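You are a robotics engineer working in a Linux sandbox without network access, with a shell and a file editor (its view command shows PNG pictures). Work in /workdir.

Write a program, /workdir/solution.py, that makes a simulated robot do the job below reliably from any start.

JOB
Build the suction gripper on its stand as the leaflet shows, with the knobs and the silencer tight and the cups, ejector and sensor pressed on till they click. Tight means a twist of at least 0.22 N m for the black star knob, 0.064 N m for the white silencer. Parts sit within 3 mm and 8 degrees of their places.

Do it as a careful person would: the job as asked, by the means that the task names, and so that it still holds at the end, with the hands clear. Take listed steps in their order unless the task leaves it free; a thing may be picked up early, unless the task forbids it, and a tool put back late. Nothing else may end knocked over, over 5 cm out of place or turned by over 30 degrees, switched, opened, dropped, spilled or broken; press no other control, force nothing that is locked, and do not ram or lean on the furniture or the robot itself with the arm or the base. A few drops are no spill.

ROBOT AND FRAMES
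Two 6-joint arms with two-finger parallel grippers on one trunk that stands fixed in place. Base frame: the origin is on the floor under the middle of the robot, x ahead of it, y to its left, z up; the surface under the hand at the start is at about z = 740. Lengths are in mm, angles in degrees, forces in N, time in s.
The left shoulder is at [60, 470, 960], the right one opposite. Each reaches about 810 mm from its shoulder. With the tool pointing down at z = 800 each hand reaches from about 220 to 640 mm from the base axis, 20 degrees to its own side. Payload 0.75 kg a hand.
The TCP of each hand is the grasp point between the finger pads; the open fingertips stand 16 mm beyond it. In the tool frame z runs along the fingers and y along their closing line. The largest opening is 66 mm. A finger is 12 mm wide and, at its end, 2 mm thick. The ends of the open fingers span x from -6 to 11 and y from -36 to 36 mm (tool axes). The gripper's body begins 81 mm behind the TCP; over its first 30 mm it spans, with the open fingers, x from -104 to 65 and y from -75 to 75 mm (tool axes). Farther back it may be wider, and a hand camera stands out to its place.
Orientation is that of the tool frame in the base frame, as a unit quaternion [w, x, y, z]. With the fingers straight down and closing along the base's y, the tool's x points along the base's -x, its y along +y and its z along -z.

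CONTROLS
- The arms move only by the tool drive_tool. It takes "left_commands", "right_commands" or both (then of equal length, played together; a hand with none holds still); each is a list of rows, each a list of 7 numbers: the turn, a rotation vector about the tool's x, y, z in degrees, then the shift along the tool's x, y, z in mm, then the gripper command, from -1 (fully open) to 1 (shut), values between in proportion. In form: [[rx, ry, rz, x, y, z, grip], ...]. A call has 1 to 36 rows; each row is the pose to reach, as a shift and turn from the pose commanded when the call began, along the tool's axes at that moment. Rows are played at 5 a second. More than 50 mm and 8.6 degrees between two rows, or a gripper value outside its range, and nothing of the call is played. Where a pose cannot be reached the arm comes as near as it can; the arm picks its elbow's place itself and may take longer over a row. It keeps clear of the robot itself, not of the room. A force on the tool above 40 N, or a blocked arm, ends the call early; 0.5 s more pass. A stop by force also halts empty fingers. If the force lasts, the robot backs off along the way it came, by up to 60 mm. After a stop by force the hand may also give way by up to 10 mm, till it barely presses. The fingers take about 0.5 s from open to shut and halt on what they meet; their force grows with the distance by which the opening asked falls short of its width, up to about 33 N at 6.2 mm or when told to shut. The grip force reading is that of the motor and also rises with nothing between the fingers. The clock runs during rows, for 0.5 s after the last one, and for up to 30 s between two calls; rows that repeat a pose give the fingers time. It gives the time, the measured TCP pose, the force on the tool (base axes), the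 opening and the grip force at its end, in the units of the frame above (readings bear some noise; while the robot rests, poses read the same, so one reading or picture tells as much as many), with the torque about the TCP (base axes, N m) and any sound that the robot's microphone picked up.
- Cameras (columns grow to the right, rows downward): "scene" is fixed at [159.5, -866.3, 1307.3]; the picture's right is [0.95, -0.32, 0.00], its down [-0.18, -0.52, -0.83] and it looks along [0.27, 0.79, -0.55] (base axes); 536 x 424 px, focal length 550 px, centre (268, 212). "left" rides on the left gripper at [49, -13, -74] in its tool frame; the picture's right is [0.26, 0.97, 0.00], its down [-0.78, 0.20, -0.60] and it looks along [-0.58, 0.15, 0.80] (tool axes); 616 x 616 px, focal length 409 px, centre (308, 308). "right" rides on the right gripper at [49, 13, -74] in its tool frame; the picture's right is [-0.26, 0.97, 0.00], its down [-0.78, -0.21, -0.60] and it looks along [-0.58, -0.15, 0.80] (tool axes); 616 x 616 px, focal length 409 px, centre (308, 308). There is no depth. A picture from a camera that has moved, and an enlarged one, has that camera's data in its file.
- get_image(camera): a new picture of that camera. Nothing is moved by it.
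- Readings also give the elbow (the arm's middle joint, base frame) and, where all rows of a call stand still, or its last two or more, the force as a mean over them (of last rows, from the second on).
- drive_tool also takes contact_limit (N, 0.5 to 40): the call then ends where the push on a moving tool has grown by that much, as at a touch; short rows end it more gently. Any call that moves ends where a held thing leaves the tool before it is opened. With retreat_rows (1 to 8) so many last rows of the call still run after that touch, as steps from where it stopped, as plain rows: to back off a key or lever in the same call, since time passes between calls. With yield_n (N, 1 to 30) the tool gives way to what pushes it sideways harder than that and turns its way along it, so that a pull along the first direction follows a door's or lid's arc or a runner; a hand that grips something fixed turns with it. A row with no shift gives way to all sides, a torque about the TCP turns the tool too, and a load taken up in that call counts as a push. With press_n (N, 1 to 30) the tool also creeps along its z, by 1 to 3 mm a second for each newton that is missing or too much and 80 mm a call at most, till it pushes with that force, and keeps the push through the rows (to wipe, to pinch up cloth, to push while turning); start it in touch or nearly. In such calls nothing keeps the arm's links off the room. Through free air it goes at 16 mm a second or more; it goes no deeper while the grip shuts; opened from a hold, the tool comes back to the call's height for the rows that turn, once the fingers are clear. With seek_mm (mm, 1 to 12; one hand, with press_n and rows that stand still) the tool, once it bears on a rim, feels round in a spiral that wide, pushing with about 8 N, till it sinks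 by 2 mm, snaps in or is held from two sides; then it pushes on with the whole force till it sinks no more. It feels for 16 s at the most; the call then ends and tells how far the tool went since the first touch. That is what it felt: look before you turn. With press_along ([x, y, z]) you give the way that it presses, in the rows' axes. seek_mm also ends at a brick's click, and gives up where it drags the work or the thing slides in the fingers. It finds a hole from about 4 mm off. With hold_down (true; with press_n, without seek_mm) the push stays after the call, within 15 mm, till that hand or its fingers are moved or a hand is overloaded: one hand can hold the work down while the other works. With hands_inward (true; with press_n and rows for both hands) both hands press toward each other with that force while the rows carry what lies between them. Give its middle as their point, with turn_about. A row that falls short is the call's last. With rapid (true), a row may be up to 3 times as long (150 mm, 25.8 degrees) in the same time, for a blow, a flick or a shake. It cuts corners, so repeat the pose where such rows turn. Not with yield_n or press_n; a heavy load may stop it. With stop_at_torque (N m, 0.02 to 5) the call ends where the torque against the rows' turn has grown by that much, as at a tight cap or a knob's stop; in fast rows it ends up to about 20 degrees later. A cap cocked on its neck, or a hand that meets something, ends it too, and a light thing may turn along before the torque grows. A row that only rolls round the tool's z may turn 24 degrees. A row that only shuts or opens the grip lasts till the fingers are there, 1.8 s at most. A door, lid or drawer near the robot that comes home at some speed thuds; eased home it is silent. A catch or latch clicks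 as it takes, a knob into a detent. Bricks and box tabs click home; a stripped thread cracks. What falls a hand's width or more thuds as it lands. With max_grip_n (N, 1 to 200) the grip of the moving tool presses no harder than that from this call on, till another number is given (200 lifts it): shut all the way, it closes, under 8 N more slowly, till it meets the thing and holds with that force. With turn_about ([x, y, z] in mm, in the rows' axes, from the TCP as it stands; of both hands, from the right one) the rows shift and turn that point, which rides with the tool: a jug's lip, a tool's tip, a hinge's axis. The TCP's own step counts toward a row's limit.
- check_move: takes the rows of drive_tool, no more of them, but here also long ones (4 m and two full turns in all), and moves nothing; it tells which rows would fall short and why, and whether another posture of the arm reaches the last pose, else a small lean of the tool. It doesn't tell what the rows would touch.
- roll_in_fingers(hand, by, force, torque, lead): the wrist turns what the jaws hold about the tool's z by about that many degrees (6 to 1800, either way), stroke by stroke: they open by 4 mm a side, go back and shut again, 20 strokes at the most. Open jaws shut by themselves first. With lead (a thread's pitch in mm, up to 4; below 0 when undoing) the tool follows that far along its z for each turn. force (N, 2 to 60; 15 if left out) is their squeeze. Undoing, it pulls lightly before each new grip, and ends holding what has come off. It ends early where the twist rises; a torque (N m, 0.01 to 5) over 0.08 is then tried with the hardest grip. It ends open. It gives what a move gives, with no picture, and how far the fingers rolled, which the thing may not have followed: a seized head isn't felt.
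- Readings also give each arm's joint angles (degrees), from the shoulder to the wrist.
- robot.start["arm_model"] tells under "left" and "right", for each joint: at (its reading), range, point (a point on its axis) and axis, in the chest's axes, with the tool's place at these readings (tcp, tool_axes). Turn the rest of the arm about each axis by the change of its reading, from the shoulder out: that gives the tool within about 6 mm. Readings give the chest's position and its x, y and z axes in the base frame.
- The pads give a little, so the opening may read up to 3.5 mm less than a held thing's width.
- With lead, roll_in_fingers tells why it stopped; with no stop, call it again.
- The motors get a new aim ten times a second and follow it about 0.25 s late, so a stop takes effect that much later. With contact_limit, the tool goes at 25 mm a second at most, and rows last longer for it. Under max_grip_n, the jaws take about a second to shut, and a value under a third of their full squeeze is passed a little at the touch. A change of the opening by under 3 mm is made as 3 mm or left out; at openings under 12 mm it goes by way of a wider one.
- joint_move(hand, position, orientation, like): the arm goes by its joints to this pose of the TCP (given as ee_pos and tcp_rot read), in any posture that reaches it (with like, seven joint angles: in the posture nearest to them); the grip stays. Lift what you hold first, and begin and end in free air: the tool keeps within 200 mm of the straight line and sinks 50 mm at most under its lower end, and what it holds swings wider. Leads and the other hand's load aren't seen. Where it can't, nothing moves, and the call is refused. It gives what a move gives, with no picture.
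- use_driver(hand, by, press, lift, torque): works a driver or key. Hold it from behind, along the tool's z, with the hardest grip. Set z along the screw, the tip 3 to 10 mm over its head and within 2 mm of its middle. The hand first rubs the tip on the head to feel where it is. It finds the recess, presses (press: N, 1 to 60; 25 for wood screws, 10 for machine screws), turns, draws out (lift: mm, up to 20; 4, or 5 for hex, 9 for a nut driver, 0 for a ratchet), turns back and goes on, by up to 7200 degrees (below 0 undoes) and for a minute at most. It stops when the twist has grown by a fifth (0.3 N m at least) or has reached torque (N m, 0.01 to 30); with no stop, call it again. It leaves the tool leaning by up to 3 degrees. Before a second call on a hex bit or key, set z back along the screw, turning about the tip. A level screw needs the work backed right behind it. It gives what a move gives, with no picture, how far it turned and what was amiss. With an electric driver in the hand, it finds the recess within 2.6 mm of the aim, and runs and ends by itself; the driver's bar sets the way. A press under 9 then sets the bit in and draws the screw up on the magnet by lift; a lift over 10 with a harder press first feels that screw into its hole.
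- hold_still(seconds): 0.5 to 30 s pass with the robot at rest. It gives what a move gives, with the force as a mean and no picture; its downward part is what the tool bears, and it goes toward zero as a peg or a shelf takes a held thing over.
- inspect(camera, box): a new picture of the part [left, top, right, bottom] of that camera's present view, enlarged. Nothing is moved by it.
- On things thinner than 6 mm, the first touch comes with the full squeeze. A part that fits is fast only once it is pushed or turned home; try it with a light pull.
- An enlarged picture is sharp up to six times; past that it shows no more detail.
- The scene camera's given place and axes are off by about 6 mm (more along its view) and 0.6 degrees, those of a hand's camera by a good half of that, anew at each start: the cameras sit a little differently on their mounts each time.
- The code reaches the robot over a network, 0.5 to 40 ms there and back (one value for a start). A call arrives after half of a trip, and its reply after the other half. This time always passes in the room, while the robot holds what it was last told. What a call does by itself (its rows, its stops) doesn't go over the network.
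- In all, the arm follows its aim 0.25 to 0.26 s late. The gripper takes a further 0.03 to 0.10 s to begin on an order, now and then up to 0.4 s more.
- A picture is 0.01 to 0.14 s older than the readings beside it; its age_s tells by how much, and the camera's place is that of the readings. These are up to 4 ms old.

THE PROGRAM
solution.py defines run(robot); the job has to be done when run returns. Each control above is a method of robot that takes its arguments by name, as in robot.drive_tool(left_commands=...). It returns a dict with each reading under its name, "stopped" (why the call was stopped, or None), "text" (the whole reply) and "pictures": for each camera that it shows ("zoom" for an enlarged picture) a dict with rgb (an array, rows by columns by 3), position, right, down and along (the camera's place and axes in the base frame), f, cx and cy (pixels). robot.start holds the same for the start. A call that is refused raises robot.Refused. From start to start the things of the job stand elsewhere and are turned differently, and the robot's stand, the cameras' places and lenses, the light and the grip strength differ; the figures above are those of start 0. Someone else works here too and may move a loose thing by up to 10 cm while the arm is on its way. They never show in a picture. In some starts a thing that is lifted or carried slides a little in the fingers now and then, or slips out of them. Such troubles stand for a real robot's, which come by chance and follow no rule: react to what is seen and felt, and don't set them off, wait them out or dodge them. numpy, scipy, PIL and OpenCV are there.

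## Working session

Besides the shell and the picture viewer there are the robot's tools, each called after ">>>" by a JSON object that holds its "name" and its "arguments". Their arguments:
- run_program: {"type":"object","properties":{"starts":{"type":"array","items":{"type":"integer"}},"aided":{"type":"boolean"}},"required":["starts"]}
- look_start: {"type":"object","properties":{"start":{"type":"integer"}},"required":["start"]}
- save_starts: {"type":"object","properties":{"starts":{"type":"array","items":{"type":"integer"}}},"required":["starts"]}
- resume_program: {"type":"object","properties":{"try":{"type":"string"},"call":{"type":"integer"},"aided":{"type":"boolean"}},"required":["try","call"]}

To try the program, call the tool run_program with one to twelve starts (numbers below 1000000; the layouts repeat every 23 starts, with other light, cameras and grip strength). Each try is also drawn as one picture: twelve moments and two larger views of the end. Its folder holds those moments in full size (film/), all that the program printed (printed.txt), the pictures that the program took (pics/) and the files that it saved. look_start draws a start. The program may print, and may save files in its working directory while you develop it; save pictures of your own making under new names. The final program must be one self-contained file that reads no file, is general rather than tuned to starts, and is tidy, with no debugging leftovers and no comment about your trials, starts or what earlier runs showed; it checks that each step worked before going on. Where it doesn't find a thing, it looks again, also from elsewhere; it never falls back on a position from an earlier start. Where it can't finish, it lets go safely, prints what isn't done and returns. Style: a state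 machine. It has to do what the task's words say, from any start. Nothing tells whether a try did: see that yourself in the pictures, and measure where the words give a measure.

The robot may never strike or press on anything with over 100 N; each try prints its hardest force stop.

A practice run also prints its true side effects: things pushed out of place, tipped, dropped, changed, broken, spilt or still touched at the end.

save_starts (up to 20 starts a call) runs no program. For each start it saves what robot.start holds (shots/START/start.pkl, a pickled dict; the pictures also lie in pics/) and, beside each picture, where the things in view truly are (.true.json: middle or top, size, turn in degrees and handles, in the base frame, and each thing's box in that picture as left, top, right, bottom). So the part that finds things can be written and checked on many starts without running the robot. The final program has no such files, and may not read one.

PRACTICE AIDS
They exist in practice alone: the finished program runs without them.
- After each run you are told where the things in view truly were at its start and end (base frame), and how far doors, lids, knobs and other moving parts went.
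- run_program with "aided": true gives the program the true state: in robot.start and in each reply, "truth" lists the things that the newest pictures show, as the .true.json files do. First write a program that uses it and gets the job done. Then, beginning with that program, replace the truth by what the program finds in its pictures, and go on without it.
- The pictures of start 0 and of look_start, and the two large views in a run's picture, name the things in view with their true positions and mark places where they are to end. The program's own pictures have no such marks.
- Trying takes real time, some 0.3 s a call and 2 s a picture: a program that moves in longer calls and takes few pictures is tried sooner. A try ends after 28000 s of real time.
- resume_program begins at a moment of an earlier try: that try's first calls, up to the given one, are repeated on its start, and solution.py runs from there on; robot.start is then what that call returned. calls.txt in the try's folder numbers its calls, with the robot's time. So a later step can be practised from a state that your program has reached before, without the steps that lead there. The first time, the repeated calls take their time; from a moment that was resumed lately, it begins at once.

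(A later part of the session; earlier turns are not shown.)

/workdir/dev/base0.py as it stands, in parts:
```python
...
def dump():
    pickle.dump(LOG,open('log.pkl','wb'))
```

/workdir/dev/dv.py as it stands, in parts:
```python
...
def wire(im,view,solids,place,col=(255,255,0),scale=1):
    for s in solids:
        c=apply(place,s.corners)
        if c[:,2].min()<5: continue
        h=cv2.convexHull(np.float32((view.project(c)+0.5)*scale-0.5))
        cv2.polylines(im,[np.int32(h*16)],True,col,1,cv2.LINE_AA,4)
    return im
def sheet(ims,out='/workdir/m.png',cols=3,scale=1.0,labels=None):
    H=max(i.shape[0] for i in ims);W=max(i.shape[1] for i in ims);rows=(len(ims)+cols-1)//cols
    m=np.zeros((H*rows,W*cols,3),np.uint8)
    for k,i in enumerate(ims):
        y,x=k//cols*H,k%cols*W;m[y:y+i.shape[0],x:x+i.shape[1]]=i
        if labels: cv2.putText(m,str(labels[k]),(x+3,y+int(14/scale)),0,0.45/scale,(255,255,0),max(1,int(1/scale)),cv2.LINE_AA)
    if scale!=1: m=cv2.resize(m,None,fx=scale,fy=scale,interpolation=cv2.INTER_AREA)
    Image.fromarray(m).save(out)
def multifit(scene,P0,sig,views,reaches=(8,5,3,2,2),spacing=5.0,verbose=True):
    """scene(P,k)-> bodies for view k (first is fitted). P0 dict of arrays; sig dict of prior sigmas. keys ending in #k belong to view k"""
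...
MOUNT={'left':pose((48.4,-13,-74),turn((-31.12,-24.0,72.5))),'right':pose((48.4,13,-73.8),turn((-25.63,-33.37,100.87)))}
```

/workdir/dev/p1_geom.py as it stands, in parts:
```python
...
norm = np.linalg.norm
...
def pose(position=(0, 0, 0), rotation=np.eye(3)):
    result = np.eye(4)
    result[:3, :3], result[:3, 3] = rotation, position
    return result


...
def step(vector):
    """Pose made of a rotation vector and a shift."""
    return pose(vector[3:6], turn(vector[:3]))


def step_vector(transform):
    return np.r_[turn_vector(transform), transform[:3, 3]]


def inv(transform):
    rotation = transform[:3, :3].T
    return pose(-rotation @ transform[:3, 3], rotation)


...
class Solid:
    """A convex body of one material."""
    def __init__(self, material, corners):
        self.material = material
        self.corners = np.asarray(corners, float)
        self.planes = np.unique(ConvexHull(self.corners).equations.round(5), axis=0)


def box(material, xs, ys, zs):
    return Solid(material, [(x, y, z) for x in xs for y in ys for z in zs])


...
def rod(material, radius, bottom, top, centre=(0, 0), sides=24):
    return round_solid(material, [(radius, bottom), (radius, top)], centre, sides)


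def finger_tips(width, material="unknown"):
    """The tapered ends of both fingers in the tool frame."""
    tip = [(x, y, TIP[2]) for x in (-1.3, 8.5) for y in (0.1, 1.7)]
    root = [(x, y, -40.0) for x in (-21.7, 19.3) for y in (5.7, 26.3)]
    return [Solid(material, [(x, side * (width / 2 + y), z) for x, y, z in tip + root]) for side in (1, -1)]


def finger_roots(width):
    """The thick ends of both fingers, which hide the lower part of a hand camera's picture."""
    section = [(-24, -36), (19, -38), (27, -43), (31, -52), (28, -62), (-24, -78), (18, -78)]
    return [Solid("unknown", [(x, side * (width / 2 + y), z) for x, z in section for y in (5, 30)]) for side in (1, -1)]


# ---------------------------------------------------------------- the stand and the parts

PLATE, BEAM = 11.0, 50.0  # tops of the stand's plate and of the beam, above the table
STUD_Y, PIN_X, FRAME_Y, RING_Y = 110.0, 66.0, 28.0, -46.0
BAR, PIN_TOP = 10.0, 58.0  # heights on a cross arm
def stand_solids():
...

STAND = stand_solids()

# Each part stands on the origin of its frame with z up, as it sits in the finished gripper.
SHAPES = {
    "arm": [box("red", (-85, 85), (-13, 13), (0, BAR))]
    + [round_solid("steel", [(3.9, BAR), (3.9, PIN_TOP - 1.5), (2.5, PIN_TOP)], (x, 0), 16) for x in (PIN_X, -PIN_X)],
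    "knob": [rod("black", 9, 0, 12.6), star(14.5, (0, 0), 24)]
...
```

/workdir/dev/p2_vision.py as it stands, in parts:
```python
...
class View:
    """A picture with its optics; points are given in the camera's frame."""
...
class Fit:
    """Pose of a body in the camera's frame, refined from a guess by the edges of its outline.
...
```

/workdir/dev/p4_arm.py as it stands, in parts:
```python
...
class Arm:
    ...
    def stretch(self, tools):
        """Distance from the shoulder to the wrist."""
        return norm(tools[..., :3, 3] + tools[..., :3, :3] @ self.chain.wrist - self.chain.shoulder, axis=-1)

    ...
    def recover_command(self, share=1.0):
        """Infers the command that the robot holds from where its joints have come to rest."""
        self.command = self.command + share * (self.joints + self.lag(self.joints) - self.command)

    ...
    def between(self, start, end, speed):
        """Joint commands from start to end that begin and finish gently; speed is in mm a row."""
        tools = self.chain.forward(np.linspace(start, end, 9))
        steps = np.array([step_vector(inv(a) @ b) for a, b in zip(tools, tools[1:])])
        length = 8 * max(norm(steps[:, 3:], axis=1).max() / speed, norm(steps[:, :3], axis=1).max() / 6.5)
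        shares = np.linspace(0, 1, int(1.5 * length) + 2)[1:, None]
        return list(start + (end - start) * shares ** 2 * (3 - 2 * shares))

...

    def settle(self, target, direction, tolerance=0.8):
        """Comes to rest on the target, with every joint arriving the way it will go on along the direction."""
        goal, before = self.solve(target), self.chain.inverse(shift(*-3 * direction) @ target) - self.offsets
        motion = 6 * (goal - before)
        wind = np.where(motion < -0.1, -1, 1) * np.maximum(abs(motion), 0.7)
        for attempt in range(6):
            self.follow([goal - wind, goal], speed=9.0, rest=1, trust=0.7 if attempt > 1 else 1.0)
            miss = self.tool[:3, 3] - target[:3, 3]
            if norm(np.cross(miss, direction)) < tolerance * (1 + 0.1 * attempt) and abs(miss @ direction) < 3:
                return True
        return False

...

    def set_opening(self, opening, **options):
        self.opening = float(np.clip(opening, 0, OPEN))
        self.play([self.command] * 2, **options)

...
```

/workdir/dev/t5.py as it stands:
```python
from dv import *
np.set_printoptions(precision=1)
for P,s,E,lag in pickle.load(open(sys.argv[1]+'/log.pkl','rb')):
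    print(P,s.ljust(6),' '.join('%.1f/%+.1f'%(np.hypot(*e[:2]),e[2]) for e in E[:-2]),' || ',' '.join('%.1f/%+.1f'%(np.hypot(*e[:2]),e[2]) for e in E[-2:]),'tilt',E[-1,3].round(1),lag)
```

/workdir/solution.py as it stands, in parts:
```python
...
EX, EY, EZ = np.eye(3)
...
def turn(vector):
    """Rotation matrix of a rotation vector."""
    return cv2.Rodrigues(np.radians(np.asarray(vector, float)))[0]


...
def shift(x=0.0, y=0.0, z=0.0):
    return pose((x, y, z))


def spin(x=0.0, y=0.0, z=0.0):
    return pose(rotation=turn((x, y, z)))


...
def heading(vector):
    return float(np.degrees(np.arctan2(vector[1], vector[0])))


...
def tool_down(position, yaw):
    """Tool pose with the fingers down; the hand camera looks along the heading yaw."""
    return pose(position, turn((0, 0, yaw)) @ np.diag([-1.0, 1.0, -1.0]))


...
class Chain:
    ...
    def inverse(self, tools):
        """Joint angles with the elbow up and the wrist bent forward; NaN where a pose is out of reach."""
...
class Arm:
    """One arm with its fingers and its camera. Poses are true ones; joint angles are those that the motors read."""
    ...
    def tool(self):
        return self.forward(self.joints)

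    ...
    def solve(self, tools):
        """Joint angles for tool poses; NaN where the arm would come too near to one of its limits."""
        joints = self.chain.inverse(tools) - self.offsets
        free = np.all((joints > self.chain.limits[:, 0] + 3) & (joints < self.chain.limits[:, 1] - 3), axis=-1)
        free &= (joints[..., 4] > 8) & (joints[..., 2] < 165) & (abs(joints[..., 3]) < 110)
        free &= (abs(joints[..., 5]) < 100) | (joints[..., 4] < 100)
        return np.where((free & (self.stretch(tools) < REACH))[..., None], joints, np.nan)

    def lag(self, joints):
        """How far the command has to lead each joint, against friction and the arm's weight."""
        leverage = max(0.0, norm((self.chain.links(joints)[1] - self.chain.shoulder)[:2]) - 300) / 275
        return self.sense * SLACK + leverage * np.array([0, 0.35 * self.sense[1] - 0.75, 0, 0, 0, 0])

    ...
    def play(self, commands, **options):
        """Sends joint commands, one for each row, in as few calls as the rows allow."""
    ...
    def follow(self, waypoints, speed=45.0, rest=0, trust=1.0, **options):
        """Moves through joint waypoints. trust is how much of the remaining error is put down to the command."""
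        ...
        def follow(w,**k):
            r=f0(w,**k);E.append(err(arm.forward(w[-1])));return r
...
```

```bash
cd /workdir/dev; python3 t5.py $(ls -d runs/*_start0 | tail -1)
```

```text
(420, 30, 880) 0      0.4/+2.5 2.3/+1.5 1.7/-2.5 1.1/-1.9 0.4/+0.0  ||  0.0/+0.5 0.9/+2.1 tilt 0.3 [ 1.  1.  1.  1. -1.  1.]
(470, 130, 890) 0      1.1/-0.7 2.0/+0.3 1.4/-1.0 0.3/+0.9  ||  1.1/-1.3 0.8/+0.1 tilt 0.3 [ 1.  1.  1.  1. -1.  1.]
(330, 120, 890) 0      1.8/+1.8 0.6/-0.6 2.9/-1.8 1.3/-0.0 0.9/-0.1  ||  1.6/-1.0 0.8/+0.4 tilt 0.3 [ 1.  1.  1.  1. -1.  1.]
(550, 30, 870) 22     1.4/+1.7 2.3/-1.3 2.0/-1.5 1.2/-1.0 2.0/-2.7 2.9/+3.7 1.6/+1.8 0.8/-1.2  ||  0.9/+1.0 0.8/-1.2 tilt 0.3 [ 1.  1.  1.  1. -1.  1.]
(400, 400, 850) 0      1.8/-2.3 1.7/-2.0 0.3/+0.8  ||  1.0/+0.5 0.9/-0.2 tilt 0.3 [ 1.  1.  1.  1. -1.  1.]
(250, 500, 850) 0      1.0/+0.3 1.4/-1.2 1.8/+0.3 0.7/-0.7  ||  0.8/+0.3 0.7/+0.6 tilt 0.2 [ 1.  1.  1.  1. -1.  1.]
(570, 20, 870) 30     2.1/-6.8 2.4/-0.7 2.1/-1.3 0.5/+2.3  ||  0.5/+0.0 0.3/-0.7 tilt 0.0 [ 1.  1.  1.  1. -1.  1.]
(620, 90, 850) 45     1.7/-1.9 3.9/+3.2 4.8/-0.1 0.7/+0.2  ||  0.5/-0.1 0.1/+0.8 tilt 0.2 [ 1.  1. -1.  1.  1.  1.]
(450, 300, 850) -30    0.2/+1.1 0.6/-0.6 0.8/+0.3  ||  0.9/+0.2 0.8/+0.7 tilt 0.2 [ 1.  1.  1.  1. -1.  1.]
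(500, 100, 890) 10     1.4/-2.5 2.1/+1.7 1.5/-1.3 1.0/+0.3 0.7/-0.4  ||  0.8/+0.1 0.9/+1.1 tilt 0.3 [ 1.  1.  1.  1. -1.  1.]
(420, 30, 880) 0      1.7/+2.3 0.4/-0.7 1.5/-0.3 0.9/+0.3 0.2/+0.6  ||  0.3/-0.4 0.6/+0.5 tilt 0.1 [ 1.  1.  1.  1. -1.  1.]
(470, 130, 890) 0      2.3/+0.4 1.1/+1.5 1.3/-4.1 0.6/+2.7  ||  0.9/-0.7 0.6/-0.8 tilt 0.2 [ 1.  1.  1.  1. -1.  1.]
(330, 120, 890) 0      2.4/+1.0 1.2/+1.6 1.1/-1.3 0.3/+0.3  ||  1.9/-0.1 2.0/+0.4 tilt 0.4 [ 1.  1.  1.  1. -1.  1.]
(550, 30, 870) 22     1.2/+0.5 1.3/-0.7 1.9/-0.7 2.1/-4.2 2.5/+4.2 1.1/+2.8 1.5/-5.2 0.2/-0.6  ||  1.6/+4.5 1.4/+4.5 tilt 0.5 [ 1.  1.  1.  1. -1.  1.]
(400, 400, 850) 0      3.3/-2.1 3.0/+1.4 0.6/-0.8  ||  1.3/-1.4 1.5/+0.4 tilt 0.4 [ 1.  1.  1.  1. -1.  1.]
(250, 500, 850) 0      0.4/-0.9 3.1/-1.2 1.6/-0.6 1.2/+0.7 0.4/+0.2  ||  0.4/-0.7 0.6/-0.2 tilt 0.2 [ 1.  1.  1.  1. -1.  1.]
(570, 20, 870) 30     1.1/-5.7 0.8/-0.9 2.5/+0.4 1.9/-4.4 1.4/+2.8 1.2/-1.8 1.6/+3.9 0.5/+0.9  ||  0.4/+0.2 0.4/+0.2 tilt 0.1 [ 1.  1.  1.  1. -1.  1.]
(620, 90, 850) 45     2.3/-1.1 2.6/+2.8 3.3/+0.3 1.2/-0.3 0.9/+0.0  ||  0.5/-0.7 0.3/-0.1 tilt 0.1 [ 1.  1. -1.  1.  1.  1.]
(450, 300, 850) -30    1.4/+1.8 0.7/-0.5 0.5/-0.1  ||  0.8/-0.1 1.3/+0.0 tilt 0.4 [ 1.  1.  1.  1. -1.  1.]
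(500, 100, 890) 10     0.7/-2.5 0.5/+1.1 2.2/-3.3 1.9/+1.8 1.4/-1.6 0.6/+1.2  ||  0.7/+1.2 0.1/-0.2 tilt 0.3 [ 1.  1.  1.  1. -1.  1.]
```

```bash
cd /workdir/dev; cat > e8.py <<'E'
import pickle
def run(robot):
    LOG=[]
    for sd,s in (('left',1),):
        arm=Arm(robot,sd);ch=arm.chain
        def lean(P,t,r):
            P=np.array(P)*(1,s,1);h=heading(P-ch.shoulder);return tool_down(P,h)@spin(y=-t)@spin(z=r)
        for P,t,r in (((550,30,870),22,0),((470,130,890),0,40),((330,120,890),0,-60)):
            T=lean(P,t,r);goal=arm.solve(T);d=-EZ
            arm.follow([goal+[1,-3,3,0,0,0]]);arm.follow([goal]);
            motion=6*(goal-ch.inverse(shift(z=3)@T))
            for name,amp,prof,rest in (('ease4',.7,[.6,.3,.1,0],1),('one',.7,[0],1),('two',.7,[.5,0],1),('lin5',.7,[.8,.6,.4,.2,0],1),('big2',1.5,[.5,0],1),('two0',.7,[.5,0],0)):
                sg=np.where(motion<-.1,-1,1);wind=sg*np.maximum(abs(motion),amp);E=[];F=[]
                for i in range(6):
                    arm.sense=-sg;a=goal-wind+arm.lag(goal);arm.sense=sg;l=arm.lag(goal)
                    arm.play([(a+arm.command)/2,a,a]+[goal-wind*p+l for p in prof]+[goal+l]*rest);E.append(arm.tool[:3,3]-T[:3,3])
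                    if i>=2:
                        T2=shift(z=-12)@T;g2=ch.inverse(T2)
                        if i>=4: arm.sense=np.where(abs(g2-goal)>.15,sg,0)
                        l=arm.lag(goal);arm.play([(goal+g2)/2+l,g2+l,g2+l]);F.append(arm.tool[:3,3]-T2[:3,3]-E[-1])
                R=turn((0,0,heading(T[:3,3]-ch.shoulder)))
                LOG.append((P,name,np.array(E)@R,np.array(F)@R))
    pickle.dump(LOG,open('log.pkl','wb'))
E
cat p[1-4]_*.py e8.py > ../solution.py; python3 mock.py 2>&1| tail -2
```

```text
 [  1.54   2.57  -0.4   20.91 -18.51  42.77   0.  ]
 [  0.     0.     0.     0.     0.     0.     0.  ]]
```

>>> {"name": "run_program", "arguments": {"starts": [0], "aided": true}}

```text
start 0: the program crashed; ended at 21 s after 13 calls; force stops 0; side effects: none; picture: runs/013_start0/film.png
truly, at the start (base frame, mm): green spring middle [282.0, 51.0, 751.0], turned 8.0 degrees; red cross arm middle [293.0, 291.0, 769.0], turned 178.0 degrees; red cross arm middle [439.0, -327.0, 769.0], turned 88.0 degrees; green spring middle [383.0, 207.0, 751.0], turned 109.0 degrees; green spring middle [352.0, -380.0, 751.0], turned -180.0 degrees; brass collar middle [672.0, 312.0, 746.0], turned -124.0 degrees; brass collar middle [404.0, 397.0, 746.0], turned -12.0 degrees; brass collar middle [458.0, -387.0, 746.0], turned -145.0 degrees; green spring middle [515.0, -47.0, 751.0], turned -8.0 degrees; brass collar middle [618.0, -192.0, 746.0], turned 17.0 degrees; blue suction cup middle [454.0, 236.0, 754.0], turned -178.0 degrees; blue suction cup middle [556.0, 267.0, 754.0], turned 123.0 degrees; black star knob middle [454.0, 178.0, 753.0], turned 115.0 degrees; blue suction cup middle [335.0, -439.0, 754.0], turned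 33.0 degrees; blue suction cup middle [280.0, -285.0, 754.0], turned 65.0 degrees; grey vacuum ejector middle [536.0, 193.0, 751.0], turned -45.0 degrees
truly, at the end (base frame, mm): green spring middle [282.0, 51.0, 751.0], turned 8.0 degrees; red cross arm middle [293.0, 291.0, 769.0], turned 178.0 degrees; red cross arm middle [439.0, -327.0, 769.0], turned 88.0 degrees; green spring middle [383.0, 207.0, 751.0], turned 109.0 degrees; green spring middle [352.0, -380.0, 751.0], turned -180.0 degrees; brass collar middle [672.0, 312.0, 746.0], turned -124.0 degrees; brass collar middle [404.0, 397.0, 746.0], turned -12.0 degrees; brass collar middle [458.0, -387.0, 746.0], turned -145.0 degrees; green spring middle [515.0, -47.0, 751.0], turned -8.0 degrees; brass collar middle [618.0, -192.0, 746.0], turned 17.0 degrees; blue suction cup middle [454.0, 236.0, 754.0], turned -178.0 degrees; blue suction cup middle [556.0, 267.0, 754.0], turned 123.0 degrees; black star knob middle [454.0, 178.0, 753.0], turned 115.0 degrees; blue suction cup middle [335.0, -439.0, 754.0], turned 33.0 degrees; blue suction cup middle [280.0, -285.0, 754.0], turned 65.0 degrees; grey vacuum ejector middle [536.0, 193.0, 751.0], turned -45.0 degrees
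Traceback (most recent call last):
  File "solution.py", line 593, in run
    arm.play([(a+arm.command)/2,a,a]+[goal-wind*p+l for p in prof]+[goal+l]*rest);E.append(arm.tool[:3,3]-T[:3,3])
    ~~~~~~~~^^^^^^^^^^^^^^^^^^^^^^^^^^^^^^^^^^^^^^^^^^^^^^^^^^^^^^^^^^^^^^^^^^^^^
  File "solution.py", line 515, in play
    self.take(self.robot.drive_tool(**{self.side + "_commands": rows}, **options))
              ~~~~~~~~~~~~~~~~~~~~~^^^^^^^^^^^^^^^^^^^^^^^^^^^^^^^^^^^^^^^^^^^^^^
Refused: row 4 steps farther than a row can; nothing moved
```

```bash
cd /workdir/dev; python3 - <<'E'
from dv import *
np.set_printoptions(precision=1)
for P,n,E,F in pickle.load(open(sorted(glob.glob('runs/*_start0'))[-1]+'/log.pkl','rb')):
    print(P[0],n.ljust(6),'mean',E.mean(0),'std',E.std(0),'adv loaded',F[0],F[1],'unloaded',F[2],F[3])
E
```

```text
Traceback (most recent call last):
  File "<stdin>", line 3, in <module>
FileNotFoundError: [Errno 2] No such file or directory: 'runs/013_start0/log.pkl'
```

```bash
cd /workdir/dev; sed -i "s/('one',.7,\[0\],1)/('three',.7,[.66,.33,0],1)/" e8.py; cat p[1-4]_*.py e8.py > ../solution.py; python3 mock.py 2>&1| tail -2
```

```text
ok calls 186 rows 1002 pics 0
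```

>>> {"name": "run_program", "arguments": {"starts": [0], "aided": true}}

```text
start 0: the program ran to its end; ended at 298 s after 186 calls; force stops 0; side effects: none; picture: runs/014_start0/film.png
truly, at the start (base frame, mm): green spring middle [282.0, 51.0, 751.0], turned 8.0 degrees; red cross arm middle [293.0, 291.0, 769.0], turned 178.0 degrees; red cross arm middle [439.0, -327.0, 769.0], turned 88.0 degrees; green spring middle [383.0, 207.0, 751.0], turned 109.0 degrees; green spring middle [352.0, -380.0, 751.0], turned -180.0 degrees; brass collar middle [672.0, 312.0, 746.0], turned -124.0 degrees; brass collar middle [404.0, 397.0, 746.0], turned -12.0 degrees; brass collar middle [458.0, -387.0, 746.0], turned -145.0 degrees; green spring middle [515.0, -47.0, 751.0], turned -8.0 degrees; brass collar middle [618.0, -192.0, 746.0], turned 17.0 degrees; blue suction cup middle [454.0, 236.0, 754.0], turned -178.0 degrees; blue suction cup middle [556.0, 267.0, 754.0], turned 123.0 degrees; black star knob middle [454.0, 178.0, 753.0], turned 115.0 degrees; blue suction cup middle [335.0, -439.0, 754.0], turned 33.0 degrees; blue suction cup middle [280.0, -285.0, 754.0], turned 65.0 degrees; grey vacuum ejector middle [536.0, 193.0, 751.0], turned -45.0 degrees
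truly, at the end (base frame, mm): green spring middle [282.0, 51.0, 751.0], turned 8.0 degrees; red cross arm middle [293.0, 291.0, 769.0], turned 178.0 degrees; red cross arm middle [439.0, -327.0, 769.0], turned 88.0 degrees; green spring middle [383.0, 207.0, 751.0], turned 109.0 degrees; green spring middle [352.0, -380.0, 751.0], turned -180.0 degrees; brass collar middle [672.0, 312.0, 746.0], turned -124.0 degrees; brass collar middle [404.0, 397.0, 746.0], turned -12.0 degrees; brass collar middle [458.0, -387.0, 746.0], turned -145.0 degrees; green spring middle [515.0, -47.0, 751.0], turned -8.0 degrees; brass collar middle [618.0, -192.0, 746.0], turned 17.0 degrees; blue suction cup middle [454.0, 236.0, 754.0], turned -178.0 degrees; blue suction cup middle [556.0, 267.0, 754.0], turned 123.0 degrees; black star knob middle [454.0, 178.0, 753.0], turned 115.0 degrees; blue suction cup middle [335.0, -439.0, 754.0], turned 33.0 degrees; blue suction cup middle [280.0, -285.0, 754.0], turned 65.0 degrees; grey vacuum ejector middle [536.0, 193.0, 751.0], turned -45.0 degrees
```

```bash
cd /workdir/dev; python3 - <<'E'
from dv import *
np.set_printoptions(precision=1)
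for P,n,E,F in pickle.load(open(sorted(glob.glob('runs/*_start0'))[-1]+'/log.pkl','rb')):
    print(P[0],n.ljust(6),'mean',E.mean(0),'std',E.std(0),'adv loaded',F[0],F[1],'unloaded',F[2],F[3])
E
```

```text
550 ease4  mean [-0.2 -1.6 -3.3] std [0.7 0.3 1.1] adv loaded [ 0.6 -0.2  1.8] [-0.7 -0.1 -0.2] unloaded [-0.2 -0.3  0.8] [ 0.6 -0.   3.9]
550 three  mean [-0.4 -2.1 -3.2] std [0.5 0.4 2. ] adv loaded [ 0.8 -0.1  3.1] [-0.1 -1.  -0.6] unloaded [-0.8 -0.5 -1.7] [ 1.  -0.3  0.8]
550 two    mean [-0.1 -3.2 -3.1] std [0.6 0.6 1.3] adv loaded [ 0.3 -0.   1. ] [ 1.4 -0.1  2.8] unloaded [ 0.4 -0.3  2.9] [ 0.1 -0.2 -0.1]
550 lin5   mean [-0.2 -2.4 -3.5] std [0.4 0.7 2. ] adv loaded [1.1 0.  1.3] [-0.3  0.2  0.7] unloaded [-0.1 -0.5 -2.4] [ 1.2 -0.4  5.8]
550 big2   mean [-0.3 -4.8 -2. ] std [0.5 0.5 0.9] adv loaded [1.6 0.1 1.1] [-0.3  0.2 -0.6] unloaded [-0.2  0.5 -0.4] [ 0.4  0.4 -1.6]
550 two0   mean [-0.2 -3.2 -2. ] std [0.3 0.3 0.5] adv loaded [-0.6  0.1 -1.7] [0.4 0.3 1. ] unloaded [-0.1  0.1 -0.6] [ 1.1 -0.3  0.4]
470 ease4  mean [-0.3 -2.1 -1. ] std [0.2 0.4 0.4] adv loaded [-0.6  0.1  0.7] [ 0.1 -0.3 -0.3] unloaded [-0.2 -0.1  0.5] [0.3 0.1 0.1]
470 three  mean [-0.3 -2.3 -1.5] std [0.4 0.6 1.2] adv loaded [ 1.3  0.  -0.3] [-0.3 -0.8 -0.5] unloaded [-0.1 -0.1  1. ] [-0.8 -0.1 -0.2]
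470 two    mean [-0.1 -2.5 -1.4] std [0.5 0.3 0.7] adv loaded [ 0.4 -0.   1.9] [-0.1  0.1  0.6] unloaded [-0.5 -0.   0. ] [-0.8  0.1 -0.8]
470 lin5   mean [ 0.1 -1.9 -0.6] std [0.5 0.3 0.3] adv loaded [-0.3 -0.5 -0.8] [-0.1 -0.1 -0.4] unloaded [-1.1  0.2 -0.4] [ 0.3 -0.2 -0.3]
470 big2   mean [-0.1 -3.  -1.2] std [0.4 0.3 0.3] adv loaded [0.4 0.2 0.7] [-0.6  0.2  0. ] unloaded [ 0.1 -0.   0. ] [-0.6  0.2 -0.2]
470 two0   mean [-0.4 -1.9 -0.8] std [0.3 0.4 0.2] adv loaded [-0.6 -0.7  0.4] [ 0.4 -0.  -0.4] unloaded [-0.6 -0.1 -1.6] [ 0.5  0.2 -0.9]
330 ease4  mean [ 1.  -0.9 -0.9] std [0.3 0.4 0.4] adv loaded [ 0.2 -0.6 -0.4] [-0.9 -0.2 -0.5] unloaded [0.6 0.2 0.6] [0.1 0.2 0.5]
330 three  mean [ 1.4 -0.8 -0.6] std [0.6 0.5 0.3] adv loaded [0.9 0.  0.3] [ 0.  -0.1 -0.2] unloaded [-0.8  0.3 -0.6] [ 1.1  0.1 -0.1]
330 two    mean [ 1.3 -1.  -0.8] std [0.2 0.2 0.4] adv loaded [-0.2  0.1 -1. ] [ 0.7  0.1 -0.4] unloaded [ 0.6 -0.1  0.3] [0.3 0.2 0.8]
330 lin5   mean [ 1.6 -0.5 -1. ] std [0.4 0.4 0.3] adv loaded [ 0.6 -0.7  0. ] [0.1 0.1 0.4] unloaded [0.2 0.2 0.2] [ 0.8 -0.1  0.4]
330 big2   mean [ 1.5 -0.7 -0.9] std [0.5 0.7 0.3] adv loaded [ 0.7 -0.3 -0.4] [-0.  -0.5  0.5] unloaded [1.  0.1 0.6] [0.8 0.8 0. ]
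330 two0   mean [ 1.5 -0.5 -0.6] std [0.3 0.5 0.5] adv loaded [-0.2 -0.3 -0.8] [ 0.2 -0.3 -0.4] unloaded [0.2 0.1 0.1] [0.2 0.3 0. ]
```

```bash
cd /workdir/dev
python3 - <<'E'
s=open('p4_arm.py').read()
a=s.index("    def settle");b=s.index("    def set_opening")
s=s[:a]+'''    def settle(self, target, direction, tolerance=0.9):
        """Comes to rest on the target, with every joint arriving the way it will go on along the direction."""
        goal, before = (self.chain.inverse(shift(*-back * direction) @ target) - self.offsets for back in (0, 3))
        motion = 6 * (goal - before)
        sense = np.where(motion < -0.1, -1.0, 1.0)
        wind = sense * np.maximum(abs(motion), 0.7)
        for attempt in range(6):
            self.sense = -sense
            commands = self.between(self.command, goal - wind + self.lag(goal), 30.0)
            self.sense = sense
            commands += commands[-1:] + [goal - wind * share + self.lag(goal) for share in (0.6, 0.3, 0.1, 0, 0)]
            if not self.play(commands):
                return False
            miss = self.tool[:3, 3] - target[:3, 3]
            self.recover_command(0.6 if attempt else 0.9)
            if norm(np.cross(miss, direction)) < tolerance * (1 + 0.1 * attempt) and abs(miss @ direction) < 3.5:
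                return True
        return norm(miss) < 4

    def advance(self, target, speed=6.0, **options):
        """Goes on in a straight line after settling; the joints that have nothing to do are relaxed."""
        start = self.tool
        change = step_vector(inv(start) @ target)
        shares = np.linspace(0, 1, int(norm(change[3:]) / speed) + 2)[1:]
        path = self.chain.inverse(np.array([start @ step(change * share) for share in shares])) - self.offsets
        path = path[np.isfinite(path[:, 0])]
        if not len(path):
            return False
        motion = path[-1] - self.joints
        self.sense = np.where(abs(motion) > 0.25, np.sign(motion), 0.0)
        commands = [joints + self.lag(joints) for joints in path]
        return self.play(commands + commands[-1:], **options)

'''+s[b:]
open('p4_arm.py','w').write(s)

s=open('p1_geom.py').read()
s=s.replace('''        self.planes = np.unique(ConvexHull(self.corners).equations.round(5), axis=0)
''','''        self.hull = ConvexHull(self.corners)
        self.planes = np.unique(self.hull.equations.round(5), axis=0)


def surface(solids, spacing):
    """Points spread over the faces of solids."""
    points = [solid.corners for solid in solids]
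    for solid in solids:
        for a, b, c in solid.corners[solid.hull.simplices]:
            count = int(norm([b - a, c - a, c - b], axis=1).max() / spacing) + 1
            i, j = np.tril_indices(count + 1)
            points.append(a + (np.outer(i - j, b - a) + np.outer(j, c - a)) / count)
    points = np.vstack(points)
    return points[np.unique(np.floor(points / spacing), axis=0, return_index=True)[1]]
''')
s=s.replace('''

# ---------------------------------------------------------------- the stand and the parts
''','''

FINGER = np.vstack([surface(finger_tips(0)[:1], 4.0), surface(finger_roots(0)[:1], 10.0)])
PALM = surface([box("unknown", (-36, 40), (-78, 78), (-112, -78)), box("unknown", (30, 70), (-32, 32), (-112, -60)),
                box("unknown", (-108, -25), (-48, 48), (-150, -94)), rod("unknown", 50, -240, -112, sides=8)], 16.0)


def hand_points(width):
    """Points on the hand's surface in the tool frame."""
    finger = FINGER + (0, width / 2, 0)
    return np.vstack([finger, finger * (1, -1, 1), PALM])


# ---------------------------------------------------------------- the stand and the parts
''')
s=s.replace('''STAND = stand_solids()
''','''STAND = stand_solids()
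SHEET = np.array([420.0, 297.0, 35.0])  # the leaflet's width and height, and how far it leans back
SHEET_RISE = SHEET[1] * np.array([np.sin(np.radians(SHEET[2])), 0, np.cos(np.radians(SHEET[2]))])
LEAFLET = [Solid("white", [corner + (0, side * SHEET[0] / 2, 0) for side in (1, -1)
                           for corner in (np.zeros(3), SHEET_RISE, SHEET_RISE * (1, 1, 0))])]
''')
open('p1_geom.py','w').write(s)
E
cat > t8.py <<'E'
from dv import *
print(len(FINGER),len(PALM))
F=pickle.load(open('standfits.pkl','rb'))
# leaflet size and lean from start 0: corners by fitting in all views
d=pickle.load(open('shots/0/start.pkl','rb'));L=pickle.load(open('runs/004_start0/log.pkl','rb'));P=pickle.load(open('P6.pkl','rb'))
ST=pose((399.3,-20.7,737),turn((0,0,-0.3)));FING=finger_tips(68)+finger_roots(66);V=[];C=[];O=[]
for k in (0,1,14,15,16,2):
    e=L[k];sd=e['side'];v=View(e['pic']);cam=v.read@inv(MOUNT[sd])@step(P[f'c#{k}'])@MOUNT[sd];g=inv(cam)@ST
    f=Fit(v,STAND,g,[3,3,3,8,8,8],[(FING,inv(MOUNT[sd]))],axes=inv(g)@inv(MOUNT[sd]));V.append(v);C.append(f.place);O.append([(FING,inv(MOUNT[sd]))])
V.append(View(d['pictures']['scene']));g=F[0,'scene'];C.append(Fit(V[-1],STAND,g,[1,1,1,8,8,8]).place);O.append([])
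def scene(Q,k):
    w,h,a=Q['s'];r=h*np.array([np.sin(np.radians(a)),0,np.cos(np.radians(a))])
    return [([Solid('white',[c+(t,s*w/2,0) for s in(1,-1) for c in(np.zeros(3),r) for t in (0,2)])],C[k]@pose((*Q['p'][:2],0),turn((0,0,Q['p'][2]))))]+O[k]
Q,S=multifit(scene,dict(s=[420,297,30],p=[272,48,6]),dict(s=[20,20,10],p=[20,20,5]),V,reaches=(30,20,12,8,5,3),verbose=False)
print(Q,S)
sheet([wire(V[k].rgb.copy(),V[k],*scene(Q,k)[0]) for k in (0,2,6)],scale=.7)
E
python3 t8.py
```

```text
390 557
{'s': array([424.42, 299.88,  27.1 ]), 'p': array([279.4 ,  49.87,   6.5 ])} {'s': array([0.34, 0.39, 0.22]), 'p': array([0.15, 0.19, 0.07])}
```

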